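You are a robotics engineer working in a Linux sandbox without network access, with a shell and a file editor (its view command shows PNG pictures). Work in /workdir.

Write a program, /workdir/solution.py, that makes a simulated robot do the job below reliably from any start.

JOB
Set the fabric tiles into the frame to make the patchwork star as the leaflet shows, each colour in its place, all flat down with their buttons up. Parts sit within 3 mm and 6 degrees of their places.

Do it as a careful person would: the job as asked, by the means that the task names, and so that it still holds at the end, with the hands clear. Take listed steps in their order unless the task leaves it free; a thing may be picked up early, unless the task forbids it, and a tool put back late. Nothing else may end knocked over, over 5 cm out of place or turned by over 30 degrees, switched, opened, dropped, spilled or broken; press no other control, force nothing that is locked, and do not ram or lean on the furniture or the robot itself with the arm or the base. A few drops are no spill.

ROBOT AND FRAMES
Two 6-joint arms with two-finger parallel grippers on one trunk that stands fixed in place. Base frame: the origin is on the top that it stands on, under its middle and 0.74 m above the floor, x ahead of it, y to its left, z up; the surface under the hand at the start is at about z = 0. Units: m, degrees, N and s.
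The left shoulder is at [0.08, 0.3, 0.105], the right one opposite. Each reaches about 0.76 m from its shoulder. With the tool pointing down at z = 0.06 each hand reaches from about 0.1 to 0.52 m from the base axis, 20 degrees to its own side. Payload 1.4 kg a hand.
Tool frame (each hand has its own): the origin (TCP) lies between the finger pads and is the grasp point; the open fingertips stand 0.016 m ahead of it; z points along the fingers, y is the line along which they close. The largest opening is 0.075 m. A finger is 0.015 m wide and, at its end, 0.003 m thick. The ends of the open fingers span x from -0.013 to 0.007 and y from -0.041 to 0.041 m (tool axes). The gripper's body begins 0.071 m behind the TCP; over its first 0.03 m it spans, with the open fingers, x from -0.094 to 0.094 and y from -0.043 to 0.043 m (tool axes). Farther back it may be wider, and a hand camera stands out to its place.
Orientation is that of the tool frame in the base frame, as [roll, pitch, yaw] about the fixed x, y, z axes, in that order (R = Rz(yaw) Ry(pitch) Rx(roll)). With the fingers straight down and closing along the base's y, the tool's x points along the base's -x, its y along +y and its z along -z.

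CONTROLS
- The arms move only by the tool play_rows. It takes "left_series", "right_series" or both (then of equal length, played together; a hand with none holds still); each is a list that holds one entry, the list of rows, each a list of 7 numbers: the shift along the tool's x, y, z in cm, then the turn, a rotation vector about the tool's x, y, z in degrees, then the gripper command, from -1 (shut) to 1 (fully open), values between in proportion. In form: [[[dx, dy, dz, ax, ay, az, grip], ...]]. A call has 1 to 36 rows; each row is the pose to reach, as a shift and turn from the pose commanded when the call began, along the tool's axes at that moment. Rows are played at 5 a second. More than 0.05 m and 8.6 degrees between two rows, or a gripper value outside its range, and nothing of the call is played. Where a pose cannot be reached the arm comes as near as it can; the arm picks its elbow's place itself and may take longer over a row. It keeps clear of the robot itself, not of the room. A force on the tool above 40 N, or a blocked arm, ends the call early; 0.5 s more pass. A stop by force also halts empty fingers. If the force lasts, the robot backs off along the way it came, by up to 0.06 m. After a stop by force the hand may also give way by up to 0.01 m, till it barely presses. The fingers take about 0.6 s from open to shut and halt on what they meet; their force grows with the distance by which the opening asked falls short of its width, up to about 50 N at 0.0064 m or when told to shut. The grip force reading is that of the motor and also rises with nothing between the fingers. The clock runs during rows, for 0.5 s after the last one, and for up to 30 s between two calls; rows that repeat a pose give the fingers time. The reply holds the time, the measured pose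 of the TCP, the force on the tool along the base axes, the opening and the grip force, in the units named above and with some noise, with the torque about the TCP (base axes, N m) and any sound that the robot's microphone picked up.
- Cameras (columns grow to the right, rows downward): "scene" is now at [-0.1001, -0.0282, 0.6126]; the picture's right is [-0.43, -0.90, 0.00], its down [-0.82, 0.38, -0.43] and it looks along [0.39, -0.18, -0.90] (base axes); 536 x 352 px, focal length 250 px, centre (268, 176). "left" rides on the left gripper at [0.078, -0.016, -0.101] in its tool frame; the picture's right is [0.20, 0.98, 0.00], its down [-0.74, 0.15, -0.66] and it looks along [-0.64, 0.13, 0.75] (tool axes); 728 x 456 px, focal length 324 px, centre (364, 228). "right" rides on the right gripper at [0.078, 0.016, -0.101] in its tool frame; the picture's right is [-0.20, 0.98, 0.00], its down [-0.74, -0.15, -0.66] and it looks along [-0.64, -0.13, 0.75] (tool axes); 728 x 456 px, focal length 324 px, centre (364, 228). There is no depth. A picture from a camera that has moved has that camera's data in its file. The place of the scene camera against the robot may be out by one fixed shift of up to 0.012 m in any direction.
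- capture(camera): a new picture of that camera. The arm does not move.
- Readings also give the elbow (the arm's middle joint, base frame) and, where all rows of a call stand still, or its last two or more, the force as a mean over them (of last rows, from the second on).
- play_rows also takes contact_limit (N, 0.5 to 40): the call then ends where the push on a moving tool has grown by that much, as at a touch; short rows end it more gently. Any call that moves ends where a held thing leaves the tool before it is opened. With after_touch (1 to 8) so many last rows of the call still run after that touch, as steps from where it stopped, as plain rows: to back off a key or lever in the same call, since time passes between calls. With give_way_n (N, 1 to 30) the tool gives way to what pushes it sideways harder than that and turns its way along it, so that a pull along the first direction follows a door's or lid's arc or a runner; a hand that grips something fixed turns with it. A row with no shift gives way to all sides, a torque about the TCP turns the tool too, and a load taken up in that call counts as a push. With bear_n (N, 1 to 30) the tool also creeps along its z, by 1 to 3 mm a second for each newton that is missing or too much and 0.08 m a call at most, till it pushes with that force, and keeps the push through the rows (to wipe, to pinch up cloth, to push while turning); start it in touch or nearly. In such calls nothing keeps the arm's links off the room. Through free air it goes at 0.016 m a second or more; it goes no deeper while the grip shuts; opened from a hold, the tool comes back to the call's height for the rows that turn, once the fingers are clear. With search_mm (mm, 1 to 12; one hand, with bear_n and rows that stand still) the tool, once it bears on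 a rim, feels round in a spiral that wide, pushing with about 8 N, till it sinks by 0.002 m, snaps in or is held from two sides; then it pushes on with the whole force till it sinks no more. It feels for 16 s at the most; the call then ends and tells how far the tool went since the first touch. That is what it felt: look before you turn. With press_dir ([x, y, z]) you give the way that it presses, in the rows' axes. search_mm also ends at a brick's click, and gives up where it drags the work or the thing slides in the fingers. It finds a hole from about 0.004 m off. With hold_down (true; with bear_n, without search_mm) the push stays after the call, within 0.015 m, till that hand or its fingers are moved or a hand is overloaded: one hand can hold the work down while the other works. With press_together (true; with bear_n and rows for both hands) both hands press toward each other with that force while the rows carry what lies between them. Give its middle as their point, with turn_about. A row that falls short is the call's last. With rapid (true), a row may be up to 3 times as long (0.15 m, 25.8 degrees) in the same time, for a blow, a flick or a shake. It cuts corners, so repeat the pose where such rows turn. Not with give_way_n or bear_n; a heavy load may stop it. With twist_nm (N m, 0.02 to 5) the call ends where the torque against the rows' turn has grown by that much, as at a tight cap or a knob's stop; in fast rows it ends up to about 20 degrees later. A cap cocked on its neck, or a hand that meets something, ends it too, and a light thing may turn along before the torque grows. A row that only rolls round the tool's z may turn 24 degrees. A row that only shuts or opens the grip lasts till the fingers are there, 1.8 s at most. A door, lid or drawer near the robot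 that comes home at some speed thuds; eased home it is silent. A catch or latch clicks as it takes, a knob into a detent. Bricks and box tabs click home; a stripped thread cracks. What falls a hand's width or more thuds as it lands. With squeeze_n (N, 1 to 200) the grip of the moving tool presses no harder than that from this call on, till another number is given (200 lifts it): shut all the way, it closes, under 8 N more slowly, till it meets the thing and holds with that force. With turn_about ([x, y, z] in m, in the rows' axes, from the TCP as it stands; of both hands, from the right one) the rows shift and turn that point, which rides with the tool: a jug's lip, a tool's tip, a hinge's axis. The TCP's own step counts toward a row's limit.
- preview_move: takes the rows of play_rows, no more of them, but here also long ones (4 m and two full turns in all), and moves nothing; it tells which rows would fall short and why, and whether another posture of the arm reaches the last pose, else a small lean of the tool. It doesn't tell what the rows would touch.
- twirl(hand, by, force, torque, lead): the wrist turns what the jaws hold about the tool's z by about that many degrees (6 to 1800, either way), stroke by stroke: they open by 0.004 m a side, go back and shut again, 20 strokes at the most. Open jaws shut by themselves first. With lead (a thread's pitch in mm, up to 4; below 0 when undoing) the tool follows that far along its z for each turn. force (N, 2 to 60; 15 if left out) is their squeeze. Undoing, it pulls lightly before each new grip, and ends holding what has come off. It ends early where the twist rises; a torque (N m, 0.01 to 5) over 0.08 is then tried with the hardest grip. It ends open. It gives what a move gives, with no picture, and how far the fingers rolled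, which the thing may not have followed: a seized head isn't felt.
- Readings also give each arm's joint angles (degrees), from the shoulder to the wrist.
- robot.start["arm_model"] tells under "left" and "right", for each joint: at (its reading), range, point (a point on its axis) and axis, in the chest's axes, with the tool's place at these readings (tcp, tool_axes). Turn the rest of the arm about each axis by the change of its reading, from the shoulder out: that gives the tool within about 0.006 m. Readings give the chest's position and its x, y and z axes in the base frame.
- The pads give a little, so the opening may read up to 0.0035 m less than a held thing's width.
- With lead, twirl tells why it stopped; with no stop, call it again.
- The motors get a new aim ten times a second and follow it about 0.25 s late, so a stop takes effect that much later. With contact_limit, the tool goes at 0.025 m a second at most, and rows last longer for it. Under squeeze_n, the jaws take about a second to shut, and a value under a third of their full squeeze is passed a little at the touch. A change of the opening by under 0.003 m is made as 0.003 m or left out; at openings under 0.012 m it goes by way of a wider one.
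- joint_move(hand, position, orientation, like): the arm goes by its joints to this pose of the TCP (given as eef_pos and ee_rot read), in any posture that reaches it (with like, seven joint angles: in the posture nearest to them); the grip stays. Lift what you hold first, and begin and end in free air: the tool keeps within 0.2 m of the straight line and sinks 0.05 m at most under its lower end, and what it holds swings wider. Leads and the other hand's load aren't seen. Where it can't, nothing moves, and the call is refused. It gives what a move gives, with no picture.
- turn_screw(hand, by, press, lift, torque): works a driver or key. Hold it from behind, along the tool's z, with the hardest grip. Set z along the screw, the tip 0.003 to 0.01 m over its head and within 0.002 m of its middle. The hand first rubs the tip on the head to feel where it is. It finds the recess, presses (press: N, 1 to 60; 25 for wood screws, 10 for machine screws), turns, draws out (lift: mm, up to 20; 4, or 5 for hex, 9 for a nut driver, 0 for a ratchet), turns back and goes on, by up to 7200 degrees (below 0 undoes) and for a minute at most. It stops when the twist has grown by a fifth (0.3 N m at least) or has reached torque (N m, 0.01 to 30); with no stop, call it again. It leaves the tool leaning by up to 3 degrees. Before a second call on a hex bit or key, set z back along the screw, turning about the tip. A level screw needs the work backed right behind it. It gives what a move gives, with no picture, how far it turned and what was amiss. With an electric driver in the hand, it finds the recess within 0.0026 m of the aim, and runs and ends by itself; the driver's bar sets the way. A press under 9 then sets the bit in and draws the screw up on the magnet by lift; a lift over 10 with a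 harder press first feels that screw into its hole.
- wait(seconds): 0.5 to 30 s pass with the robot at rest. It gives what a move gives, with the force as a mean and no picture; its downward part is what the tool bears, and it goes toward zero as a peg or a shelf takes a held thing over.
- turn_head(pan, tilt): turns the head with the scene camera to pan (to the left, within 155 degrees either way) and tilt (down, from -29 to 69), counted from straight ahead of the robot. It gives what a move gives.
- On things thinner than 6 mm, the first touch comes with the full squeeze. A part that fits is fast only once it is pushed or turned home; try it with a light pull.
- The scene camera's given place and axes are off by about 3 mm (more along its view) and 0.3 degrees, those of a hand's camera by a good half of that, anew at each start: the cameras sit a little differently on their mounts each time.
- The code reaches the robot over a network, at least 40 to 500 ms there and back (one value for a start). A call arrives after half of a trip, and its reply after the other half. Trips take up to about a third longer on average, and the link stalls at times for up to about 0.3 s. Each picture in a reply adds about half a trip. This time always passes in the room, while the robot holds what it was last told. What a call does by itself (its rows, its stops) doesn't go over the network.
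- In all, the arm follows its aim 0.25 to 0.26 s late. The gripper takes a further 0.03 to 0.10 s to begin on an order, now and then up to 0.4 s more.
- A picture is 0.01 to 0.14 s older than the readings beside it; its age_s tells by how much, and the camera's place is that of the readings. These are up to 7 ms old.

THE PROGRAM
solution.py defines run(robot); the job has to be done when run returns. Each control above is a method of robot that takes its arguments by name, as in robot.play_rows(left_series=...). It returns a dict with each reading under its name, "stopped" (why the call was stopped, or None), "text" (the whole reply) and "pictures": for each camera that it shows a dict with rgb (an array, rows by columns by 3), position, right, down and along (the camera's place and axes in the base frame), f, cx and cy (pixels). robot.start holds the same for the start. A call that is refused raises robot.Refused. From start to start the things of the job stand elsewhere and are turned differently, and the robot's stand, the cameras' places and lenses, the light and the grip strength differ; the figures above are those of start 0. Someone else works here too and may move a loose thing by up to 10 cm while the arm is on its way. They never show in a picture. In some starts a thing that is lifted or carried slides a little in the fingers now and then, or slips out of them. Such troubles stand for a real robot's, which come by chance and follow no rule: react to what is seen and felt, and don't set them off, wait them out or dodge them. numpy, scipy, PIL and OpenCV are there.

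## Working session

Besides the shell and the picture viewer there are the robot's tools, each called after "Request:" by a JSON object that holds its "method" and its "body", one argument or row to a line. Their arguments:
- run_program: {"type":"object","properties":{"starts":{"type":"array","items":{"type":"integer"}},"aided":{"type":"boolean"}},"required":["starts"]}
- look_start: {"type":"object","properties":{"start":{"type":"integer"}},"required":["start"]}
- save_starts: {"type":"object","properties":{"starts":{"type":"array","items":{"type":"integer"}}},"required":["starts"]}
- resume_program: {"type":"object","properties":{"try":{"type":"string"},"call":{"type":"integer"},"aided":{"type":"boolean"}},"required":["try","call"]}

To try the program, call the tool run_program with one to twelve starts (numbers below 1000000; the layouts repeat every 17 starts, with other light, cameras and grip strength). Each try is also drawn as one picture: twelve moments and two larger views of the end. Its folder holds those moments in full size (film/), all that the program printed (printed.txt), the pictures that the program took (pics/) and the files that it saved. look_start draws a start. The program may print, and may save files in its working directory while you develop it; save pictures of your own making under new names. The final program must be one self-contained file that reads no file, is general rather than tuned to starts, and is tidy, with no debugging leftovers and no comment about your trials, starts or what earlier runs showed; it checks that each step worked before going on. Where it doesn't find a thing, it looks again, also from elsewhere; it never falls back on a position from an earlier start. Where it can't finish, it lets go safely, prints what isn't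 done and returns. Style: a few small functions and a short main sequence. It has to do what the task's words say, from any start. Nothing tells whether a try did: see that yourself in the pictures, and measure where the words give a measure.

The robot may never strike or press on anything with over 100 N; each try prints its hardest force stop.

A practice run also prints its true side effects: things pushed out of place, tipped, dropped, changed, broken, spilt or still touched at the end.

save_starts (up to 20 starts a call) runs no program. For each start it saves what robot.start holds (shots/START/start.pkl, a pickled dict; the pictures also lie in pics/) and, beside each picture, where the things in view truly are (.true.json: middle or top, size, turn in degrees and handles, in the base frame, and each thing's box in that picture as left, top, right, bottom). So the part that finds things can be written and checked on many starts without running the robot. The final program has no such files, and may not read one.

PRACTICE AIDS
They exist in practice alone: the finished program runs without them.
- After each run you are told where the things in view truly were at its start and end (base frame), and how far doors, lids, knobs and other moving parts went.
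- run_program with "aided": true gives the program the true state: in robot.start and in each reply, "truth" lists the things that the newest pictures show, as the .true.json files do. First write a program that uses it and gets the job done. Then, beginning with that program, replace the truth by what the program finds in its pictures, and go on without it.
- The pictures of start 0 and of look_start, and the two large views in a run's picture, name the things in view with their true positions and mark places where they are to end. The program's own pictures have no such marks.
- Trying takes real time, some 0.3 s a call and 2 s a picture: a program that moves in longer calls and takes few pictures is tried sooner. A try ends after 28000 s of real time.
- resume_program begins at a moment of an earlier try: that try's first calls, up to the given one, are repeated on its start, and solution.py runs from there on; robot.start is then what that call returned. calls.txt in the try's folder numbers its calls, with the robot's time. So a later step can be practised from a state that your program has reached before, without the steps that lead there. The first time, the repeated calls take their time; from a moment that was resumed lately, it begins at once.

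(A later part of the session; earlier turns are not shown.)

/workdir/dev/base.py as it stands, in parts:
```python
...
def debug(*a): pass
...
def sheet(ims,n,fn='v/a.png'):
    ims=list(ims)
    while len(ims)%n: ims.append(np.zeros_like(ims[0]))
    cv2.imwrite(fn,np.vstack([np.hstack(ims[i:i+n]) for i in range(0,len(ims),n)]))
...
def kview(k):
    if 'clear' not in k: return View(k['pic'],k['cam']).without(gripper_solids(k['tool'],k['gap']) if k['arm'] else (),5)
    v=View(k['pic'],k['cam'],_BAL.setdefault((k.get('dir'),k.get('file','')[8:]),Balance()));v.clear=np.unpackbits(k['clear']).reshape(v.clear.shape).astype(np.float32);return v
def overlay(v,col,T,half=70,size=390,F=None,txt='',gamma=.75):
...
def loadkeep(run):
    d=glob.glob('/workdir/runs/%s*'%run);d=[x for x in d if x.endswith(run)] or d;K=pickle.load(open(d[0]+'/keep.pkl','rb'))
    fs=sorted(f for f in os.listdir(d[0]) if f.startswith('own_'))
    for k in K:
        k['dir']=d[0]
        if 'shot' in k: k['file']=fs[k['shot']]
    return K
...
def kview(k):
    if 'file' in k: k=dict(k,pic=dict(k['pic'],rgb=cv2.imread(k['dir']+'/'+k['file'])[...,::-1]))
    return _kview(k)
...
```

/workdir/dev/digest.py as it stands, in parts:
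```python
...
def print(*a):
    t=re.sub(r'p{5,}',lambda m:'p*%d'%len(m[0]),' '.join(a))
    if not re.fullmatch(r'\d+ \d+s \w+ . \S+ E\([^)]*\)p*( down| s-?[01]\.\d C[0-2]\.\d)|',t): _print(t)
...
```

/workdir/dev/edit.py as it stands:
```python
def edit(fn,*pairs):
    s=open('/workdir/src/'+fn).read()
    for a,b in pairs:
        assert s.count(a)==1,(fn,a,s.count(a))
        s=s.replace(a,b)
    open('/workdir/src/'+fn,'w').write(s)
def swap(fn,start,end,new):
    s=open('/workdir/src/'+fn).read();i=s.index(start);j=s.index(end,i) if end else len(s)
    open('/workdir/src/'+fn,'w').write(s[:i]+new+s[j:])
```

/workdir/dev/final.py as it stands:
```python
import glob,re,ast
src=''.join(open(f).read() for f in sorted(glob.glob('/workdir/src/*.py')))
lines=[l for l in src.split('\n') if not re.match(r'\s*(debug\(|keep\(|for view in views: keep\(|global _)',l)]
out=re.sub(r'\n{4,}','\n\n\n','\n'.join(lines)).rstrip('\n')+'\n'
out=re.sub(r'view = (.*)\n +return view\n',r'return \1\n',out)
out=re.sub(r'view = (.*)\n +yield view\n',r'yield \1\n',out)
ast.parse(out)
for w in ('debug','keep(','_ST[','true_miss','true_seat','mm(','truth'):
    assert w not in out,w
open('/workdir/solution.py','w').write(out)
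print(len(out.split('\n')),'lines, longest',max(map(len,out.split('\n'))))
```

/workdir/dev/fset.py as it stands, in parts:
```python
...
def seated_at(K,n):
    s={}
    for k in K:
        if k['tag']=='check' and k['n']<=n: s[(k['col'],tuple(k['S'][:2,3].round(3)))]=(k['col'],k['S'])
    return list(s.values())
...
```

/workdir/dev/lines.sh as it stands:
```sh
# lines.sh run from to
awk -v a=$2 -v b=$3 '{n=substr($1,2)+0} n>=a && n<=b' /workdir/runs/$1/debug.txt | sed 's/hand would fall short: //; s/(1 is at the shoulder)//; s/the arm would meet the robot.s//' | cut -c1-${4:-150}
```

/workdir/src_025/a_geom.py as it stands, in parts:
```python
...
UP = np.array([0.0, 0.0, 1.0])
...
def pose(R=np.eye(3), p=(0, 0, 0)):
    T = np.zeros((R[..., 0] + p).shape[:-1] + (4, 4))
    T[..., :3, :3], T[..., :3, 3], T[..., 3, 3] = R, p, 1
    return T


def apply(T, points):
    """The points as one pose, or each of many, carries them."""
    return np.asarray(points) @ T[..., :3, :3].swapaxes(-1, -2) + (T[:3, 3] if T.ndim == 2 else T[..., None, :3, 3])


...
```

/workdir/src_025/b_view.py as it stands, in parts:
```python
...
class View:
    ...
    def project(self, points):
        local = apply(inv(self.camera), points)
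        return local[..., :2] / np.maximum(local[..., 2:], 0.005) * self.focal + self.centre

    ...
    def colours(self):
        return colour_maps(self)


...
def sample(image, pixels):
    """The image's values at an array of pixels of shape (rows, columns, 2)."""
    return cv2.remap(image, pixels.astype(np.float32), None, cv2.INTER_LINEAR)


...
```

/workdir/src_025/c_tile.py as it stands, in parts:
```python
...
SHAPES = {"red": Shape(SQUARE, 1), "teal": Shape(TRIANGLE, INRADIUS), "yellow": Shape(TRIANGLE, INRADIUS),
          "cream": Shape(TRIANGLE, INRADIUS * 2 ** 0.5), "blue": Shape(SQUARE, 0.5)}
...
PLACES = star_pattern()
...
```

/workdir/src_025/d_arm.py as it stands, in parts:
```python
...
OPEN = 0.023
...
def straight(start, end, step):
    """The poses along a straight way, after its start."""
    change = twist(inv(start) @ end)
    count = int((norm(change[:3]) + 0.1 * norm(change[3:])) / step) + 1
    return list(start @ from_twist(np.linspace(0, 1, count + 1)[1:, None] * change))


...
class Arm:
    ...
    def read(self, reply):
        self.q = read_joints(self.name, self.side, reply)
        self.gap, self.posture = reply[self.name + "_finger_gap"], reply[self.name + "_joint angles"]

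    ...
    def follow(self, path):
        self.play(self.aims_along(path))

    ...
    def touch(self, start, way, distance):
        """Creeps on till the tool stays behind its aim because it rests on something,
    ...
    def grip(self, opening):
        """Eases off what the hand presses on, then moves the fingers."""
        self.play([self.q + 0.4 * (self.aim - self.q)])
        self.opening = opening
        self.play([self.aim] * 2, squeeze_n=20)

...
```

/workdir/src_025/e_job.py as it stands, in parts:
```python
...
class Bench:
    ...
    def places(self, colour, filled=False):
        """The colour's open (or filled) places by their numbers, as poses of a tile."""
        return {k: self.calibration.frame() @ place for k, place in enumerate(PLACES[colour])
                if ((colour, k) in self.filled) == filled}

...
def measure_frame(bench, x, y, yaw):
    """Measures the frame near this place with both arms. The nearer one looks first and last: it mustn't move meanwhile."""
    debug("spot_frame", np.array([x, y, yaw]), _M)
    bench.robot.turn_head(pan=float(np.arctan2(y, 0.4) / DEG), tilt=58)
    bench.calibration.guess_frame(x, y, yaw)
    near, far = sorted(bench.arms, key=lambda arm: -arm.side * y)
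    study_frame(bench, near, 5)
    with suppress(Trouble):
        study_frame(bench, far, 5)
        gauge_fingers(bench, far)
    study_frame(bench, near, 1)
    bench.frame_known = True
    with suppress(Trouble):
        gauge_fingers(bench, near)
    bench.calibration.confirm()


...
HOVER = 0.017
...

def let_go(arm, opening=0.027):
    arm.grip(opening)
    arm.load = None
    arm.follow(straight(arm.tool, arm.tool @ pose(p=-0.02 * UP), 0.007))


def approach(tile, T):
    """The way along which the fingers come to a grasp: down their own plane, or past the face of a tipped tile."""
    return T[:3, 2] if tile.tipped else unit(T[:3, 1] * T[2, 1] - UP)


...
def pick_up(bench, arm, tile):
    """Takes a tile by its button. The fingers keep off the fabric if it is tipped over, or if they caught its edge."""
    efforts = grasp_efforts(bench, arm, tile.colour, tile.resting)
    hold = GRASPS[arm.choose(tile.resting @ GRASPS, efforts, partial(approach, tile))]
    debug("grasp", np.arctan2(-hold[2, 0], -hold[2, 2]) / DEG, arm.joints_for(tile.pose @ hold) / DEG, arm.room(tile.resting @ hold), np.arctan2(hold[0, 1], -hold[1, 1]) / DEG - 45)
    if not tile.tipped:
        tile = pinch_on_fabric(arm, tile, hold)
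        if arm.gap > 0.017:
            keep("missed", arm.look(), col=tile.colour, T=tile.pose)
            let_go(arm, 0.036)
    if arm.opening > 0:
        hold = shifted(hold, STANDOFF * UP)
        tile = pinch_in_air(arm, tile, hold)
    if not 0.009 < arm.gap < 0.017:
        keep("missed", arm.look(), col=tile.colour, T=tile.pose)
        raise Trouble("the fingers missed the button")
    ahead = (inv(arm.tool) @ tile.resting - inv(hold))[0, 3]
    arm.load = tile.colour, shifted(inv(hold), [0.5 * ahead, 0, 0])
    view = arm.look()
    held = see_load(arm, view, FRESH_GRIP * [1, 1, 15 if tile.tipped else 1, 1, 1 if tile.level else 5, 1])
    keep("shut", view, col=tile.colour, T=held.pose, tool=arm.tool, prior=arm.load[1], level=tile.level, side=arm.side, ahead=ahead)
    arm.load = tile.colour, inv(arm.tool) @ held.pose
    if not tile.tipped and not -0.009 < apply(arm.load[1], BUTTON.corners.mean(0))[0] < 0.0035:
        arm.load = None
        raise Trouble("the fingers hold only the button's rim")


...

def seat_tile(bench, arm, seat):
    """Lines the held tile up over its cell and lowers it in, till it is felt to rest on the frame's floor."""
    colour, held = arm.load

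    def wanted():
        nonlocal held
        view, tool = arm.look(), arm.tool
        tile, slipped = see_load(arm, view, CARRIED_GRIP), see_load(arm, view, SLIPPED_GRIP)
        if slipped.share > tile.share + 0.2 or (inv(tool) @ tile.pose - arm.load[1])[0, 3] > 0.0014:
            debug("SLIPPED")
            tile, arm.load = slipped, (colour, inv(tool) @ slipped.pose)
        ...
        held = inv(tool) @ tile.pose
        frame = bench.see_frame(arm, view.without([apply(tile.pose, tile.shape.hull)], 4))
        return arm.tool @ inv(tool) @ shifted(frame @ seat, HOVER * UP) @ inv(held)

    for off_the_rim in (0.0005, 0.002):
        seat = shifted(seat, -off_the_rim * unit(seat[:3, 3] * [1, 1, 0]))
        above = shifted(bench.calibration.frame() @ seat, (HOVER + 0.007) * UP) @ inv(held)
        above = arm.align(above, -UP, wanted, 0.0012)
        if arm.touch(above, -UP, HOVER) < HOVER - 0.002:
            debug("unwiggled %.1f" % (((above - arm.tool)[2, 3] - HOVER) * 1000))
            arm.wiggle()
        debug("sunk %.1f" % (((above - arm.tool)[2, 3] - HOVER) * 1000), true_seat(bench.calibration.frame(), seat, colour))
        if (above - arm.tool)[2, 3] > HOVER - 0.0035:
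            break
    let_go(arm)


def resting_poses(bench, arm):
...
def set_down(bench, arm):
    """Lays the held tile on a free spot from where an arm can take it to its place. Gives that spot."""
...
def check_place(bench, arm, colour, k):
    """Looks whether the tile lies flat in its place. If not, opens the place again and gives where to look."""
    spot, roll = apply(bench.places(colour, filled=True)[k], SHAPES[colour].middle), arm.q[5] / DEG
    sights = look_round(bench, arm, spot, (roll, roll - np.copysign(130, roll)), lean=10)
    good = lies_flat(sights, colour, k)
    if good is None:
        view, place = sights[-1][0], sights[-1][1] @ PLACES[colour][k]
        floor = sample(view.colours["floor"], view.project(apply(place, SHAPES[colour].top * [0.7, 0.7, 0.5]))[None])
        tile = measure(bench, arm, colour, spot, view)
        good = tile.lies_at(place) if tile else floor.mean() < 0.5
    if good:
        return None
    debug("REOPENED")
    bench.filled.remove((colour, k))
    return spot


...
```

View /workdir/v/a.png

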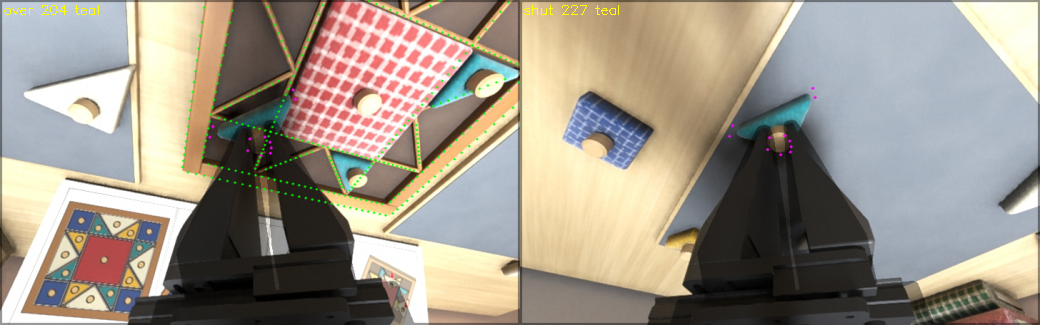

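```bash
cd /workdir && cat > /tmp/ed.py <<'EOF'
exec(open('/workdir/dev/edit.py').read())
swap('e_job.py','def let_go','def approach','''def let_go(arm, opening):
    """Opens the fingers and draws them back, also if that is stopped at first."""
    arm.load = None
    for _ in range(3):
        with suppress(Trouble):
            arm.grip(opening)
            return arm.follow(straight(arm.tool, arm.tool @ pose(p=-0.02 * UP), 0.007))


''')
edit('e_job.py',('''    """Lines the held tile up over its cell and lowers it in, till it is felt to rest on the frame's floor."""
''','''    """Lines the held tile up over its cell, lowers it till it is felt to rest on the frame's floor, and lets go.
    Keeps hold of it and gives False if something else is felt in the cell."""
'''),
('''        if arm.touch(above, -UP, HOVER) < HOVER - 0.002:
''','''        short = HOVER - arm.touch(above, -UP, HOVER)
        if short > 0.0105:
            debug("REOPENED blocked")
            return False
        if short > 0.002:
'''),
('''            break
    let_go(arm)
''','''            break
    let_go(arm, OPEN)
    return True
'''),
('''        seat_tile(bench, arm, seat)
''','''        if not seat_tile(bench, arm, seat):
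            bench.leads[colour].append(set_down(bench, arm))
            return apply(bench.places(colour)[k], SHAPES[colour].middle)
'''),
('''        with suppress(Trouble):
            let_go(arm, 0.036)
    arm.load = None
''','''        let_go(arm, 0.036)
    arm.load = None
'''))
EOF
python3 /tmp/ed.py; grep -h unwiggled runs/0{18,19,20,21,23,24,25}_*/debug.txt | awk '{print $4}' | sort -n | tr '\n' ' '; cat > /tmp/fl.py <<'EOF'
import sys;sys.argv=['x']
exec(open('/workdir/dev/fset.py').read())
R={}
for s in range(102,114):
    K=loadkeep('025_start%d'%s);ks=[k for k in K if k['tag']=='check']
    for k in ks[::3]:
        v=kview(k);seated=[(c,tuple(S[:2,3].round(3))) for c,S in seated_at(K,k['n'])]
        for col in PLACES:
            for S in PLACES[col]:
                px=v.project(apply(k['F']@S,SHAPES[col].top*[.7,.7,.5]))[None]
                if sample(v.clear,px).min()>.9 and norm((S-k['S'])[:2,3])<.07:
                    R.setdefault((col,(col,tuple(S[:2,3].round(3))) in seated),[]).append(sample(v.colours['floor'],px).mean())
for k in sorted(R): print(k,len(R[k]),np.percentile(R[k],[0,5,50,95,100]))
EOF
OMP_NUM_THREADS=1 timeout 500 python3 /tmp/fl.py; sh dev/lines.sh 025_start109 236 256 140 | grep -v -e frame -e 'load.*  0.0' | head -24
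```

```text
-21.0 -20.9 -20.8 -20.8 -20.8 -20.6 -18.0 -17.7 -17.7 -17.5 -8.6 -8.6 -8.5 -7.8 -7.4 -6.2 -6.1 -5.9 -5.7 -5.5 -5.5 -5.2 -4.9 -4.8 -4.5 -4.0 -3.8 -3.8 -3.7 -3.6 -3.6 -3.4 -3.3 -3.1 -3.0 -2.8 -2.8 -2.8 -2.7 -2.7 -2.6 -2.6 -2.6 -2.5 -2.3 -2.2 -2.2 -2.1 ('blue', False) 64 [0.21 0.39 0.85 0.92 0.93]
('blue', True) 37 [0.02 0.02 0.04 0.06 0.06]
('cream', False) 36 [0.16 0.21 0.81 0.92 0.93]
('cream', True) 63 [0.01 0.02 0.05 0.11 0.15]
('red', True) 17 [0.02 0.03 0.04 0.07 0.07]
('teal', False) 23 [0.45 0.51 0.88 0.91 0.92]
('teal', True) 112 [0.   0.   0.01 0.04 0.07]
('yellow', False) 55 [0.23 0.37 0.86 0.93 0.93]
('yellow', True) 77 [0.   0.   0.   0.04 0.06]
[238 391] refit 0.82 0.64 vs true [-10.1  -0.3  -0.9] yaw -1 tilt 2/0
[238 391] align [ 0.18  0.18  5.67  0.32 -0.17 -0.02] [ 0.48  0.99  0.64 -0.58 -0.76  0.48]
[239 394] touch 23.2 got 15.0 [ 1.18 -0.1  -8.17  0.36 -0.01 -0.58] [2.6, 1.4, 10.8]
[242 397] seat 3 0.2715599567034558 [ 56.63  38.53 -18.99 -24.82  -0.43  63.73]
[245 406] load 0.38 0.30 0 [-1.03  0.28 -0.29] [ 0.01 -0.29 -1.43] 0.013
[245 406] load 0.44 0.31 1 [-1.2  -0.36 -3.31] [ 0.03  1.97 -1.45] 0.013
[245 406] align [ 1.19 -0.62  5.59  0.46  0.52  1.57] [ 0.21  1.12  0.39 -0.52 -0.81  0.44]
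[247 408] load 0.42 0.33 1 [-0.61 -0.23 -2.13] [ 0.04 -3.66 -0.32] 0.013
[247 408] align [-0.67  0.76  0.69  0.05 -0.17 -1.05] [ 0.31  0.87  0.98 -0.81 -0.76  0.54]
[249 411] load 0.36 0.17 0 [0.69 0.46 0.2 ] [-0.03 -0.03  1.68] 0.013
[249 411] load 0.33 0.33 0 [-1.02 -0.29 -2.05] [ 0.05 -2.57 -0.51] 0.013
[249 411] align [-2.47 -1.19 -1.47  0.12 -0.24 -2.27] [ 0.28  1.06  0.39 -0.53 -0.72  0.42]
[251 414] load 0.32 0.30 0 [-0.96  0.26 -0.26] [ 0.01 -0.27 -1.06] 0.013
[251 414] load 0.45 0.31 2 [-1.05 -0.39 -2.92] [ 0.02 -0.31 -1.13] 0.013
[251 414] align [ 2.13 -0.    1.36 -0.14  0.03  2.96] [ 0.08  1.14  0.53 -0.65 -0.48  0.5 ]
[253 417] load 0.34 0.21 0 [0.28 0.23 0.08] [-0.03 -0.04  1.8 ] 0.013
[253 417] load 0.37 0.31 0 [-1.25 -0.15 -4.64] [-0.01 -7.68 -3.2 ] 0.013
[253 417] align [-0.74  0.17 -0.46 -0.09 -0.06 -3.04] [ 0.27  1.23  0.5  -0.46 -0.67  0.71]
[254 421] touch 25.3 got 12.2 [  0.45   0.83 -13.1    0.54   0.93  -0.58] [0.1, 1.9, 8.6]
[254 421] unwiggled -4.8
[255 424] sunk -4.8 vs true [ 27.9 -26.1   0. ] yaw -180 tilt 0/0 F[0.369, 0.084] 4.0
```

```bash
cd /workdir && python3 - <<'EOF'
exec(open('/workdir/dev/edit.py').read())
edit('e_job.py',("floor.mean() < 0.5","floor.mean() < 0.16"))
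EOF
python3 - <<'EOF'
exec(open('/workdir/dev/base.py').read())
ims=[]
for run,a,b in (('025_start109',240,247),('025_start109',310,326),('025_start107',170,182),('025_start110',675,688)):
    ks=[k for k in loadkeep(run) if a<=k['n']<=b and k['tag'] in('shut','over')][:2]
    for k in ks: ims.append(overlay(kview(k),k['col'],k['T'],85,380,None,'%s %s %d'%(run[-3:],k['tag'],k['n'])))
sheet(ims,4)
EOF
for r in "109 310 335" "107 170 190" "110 675 695"; do set -- $r; sh dev/lines.sh 025_start$1 $2 $3 100 | grep -e load -e sunk | head -5; done
```

```text
[322 539] load 0.74 0.34 8 [1.58 0.33 0.05] [-0.01 -0.09 -2.27] 0.013
[325 548] load 0.74 0.47 11 [-0.08  0.02  0.14] [-0.04 -0.1   1.19] 0.013
[325 548] load 0.77 0.48 12 [-0.81 -0.03  1.98] [ 0.   -1.11  1.4 ] 0.013
[327 551] load 0.77 0.48 12 [ 0.08 -0.09  0.15] [-0.03 -0.07  1.13] 0.013
[327 551] load 0.84 0.50 14 [-0.88 -0.11  1.98] [-0.01  0.29  1.18] 0.013
[175 281] load 0.71 0.38 7 [ 0.87 -0.07  0.04] [-0.02 -0.1   0.93] 0.013
[178 289] load 0.79 0.30 6 [-0.04 -0.17  0.06] [-0.   -0.25 -0.11] 0.013
[178 289] load 0.85 0.30 7 [-0.22 -0.12  0.49] [-0.02 -1.37  0.06] 0.013
[180 291] load 0.79 0.31 7 [ 0.08 -0.11  0.12] [-0.   -0.27 -0.53] 0.013
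[180 291] load 0.88 0.32 8 [-0.18 -0.12  0.68] [-0.02 -1.32 -0.06] 0.013
[681 1275] load 0.74 0.41 8 [-3.24 -0.12  0.04] [-0.01 -1.61  1.11] 0.0129
[684 1282] load 0.71 0.44 8 [-0.11 -0.04  0.05] [ 0.   -0.04 -0.36] 0.0129
[684 1282] load 0.82 0.47 13 [ 2.2  -0.02  1.69] [ 0.05  5.57 -0.53] 0.0129
[686 1290] sunk -4.0 vs true [ 5.   0.1 -4. ] yaw -1 tilt 0/7 F[0.327, -0.225] -87.0
[689 1294] load 0.69 0.45 8 [-0.16 -0.    0.01] [ 0.01 -0.08 -0.25] 0.0129
```

View /workdir/v/a.png

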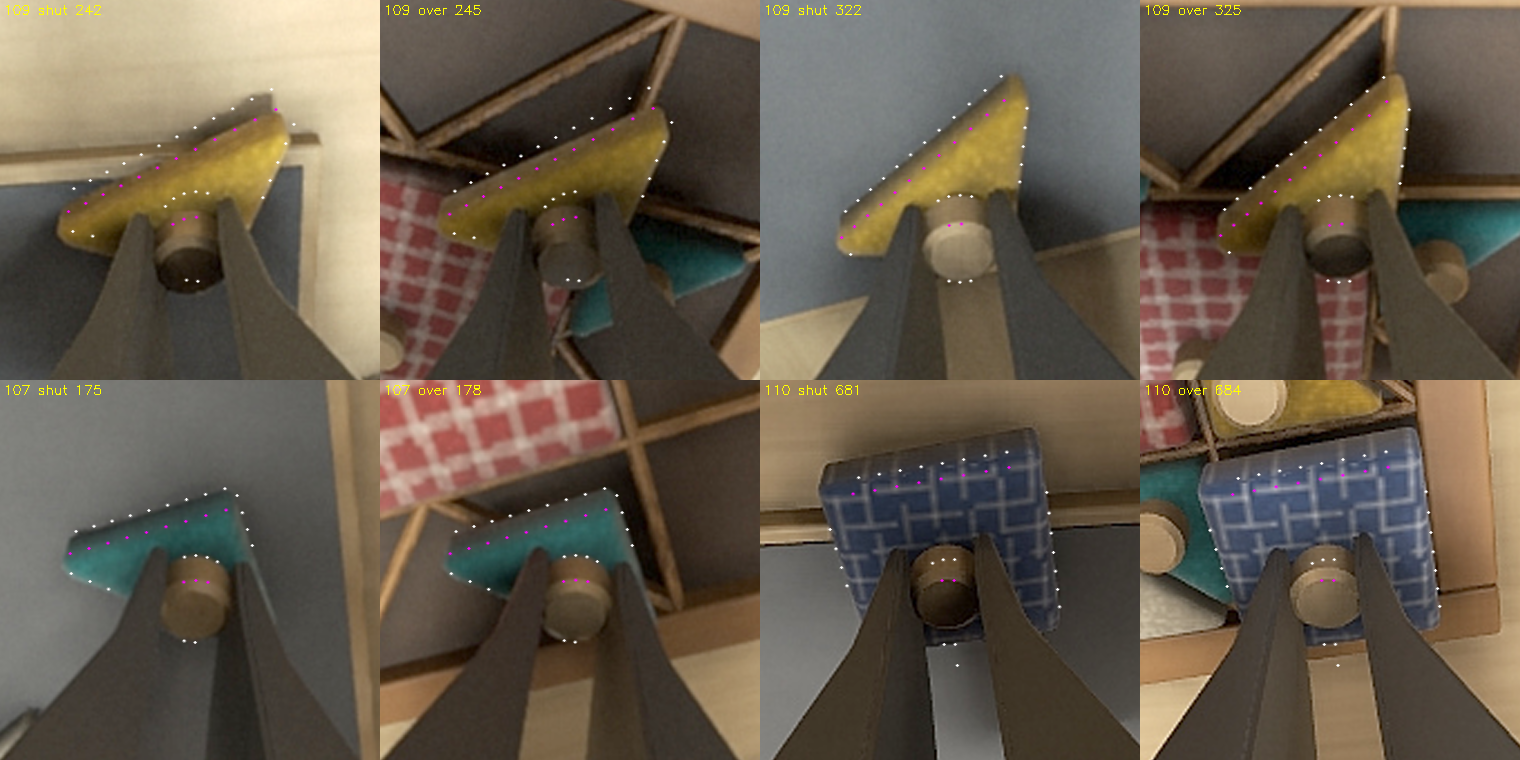

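```bash
cd /workdir && python3 dev/final.py && wc solution.py && awk '{ if (length($0)>127) print FILENAME": "FNR }' solution.py | head && python3 -c "import ast;ast.parse(open('solution.py').read())" && grep -n -i "truth\|debug\|spy\|open(" solution.py | head -20; ls
```

```text
1510 lines, longest 127
 1509  9552 74319 solution.py
build.sh
dev
final_025.py
pics
runs
shots
solution.py
src
src_017
src_018
src_020
src_021
src_023
src_025
start0
v
```

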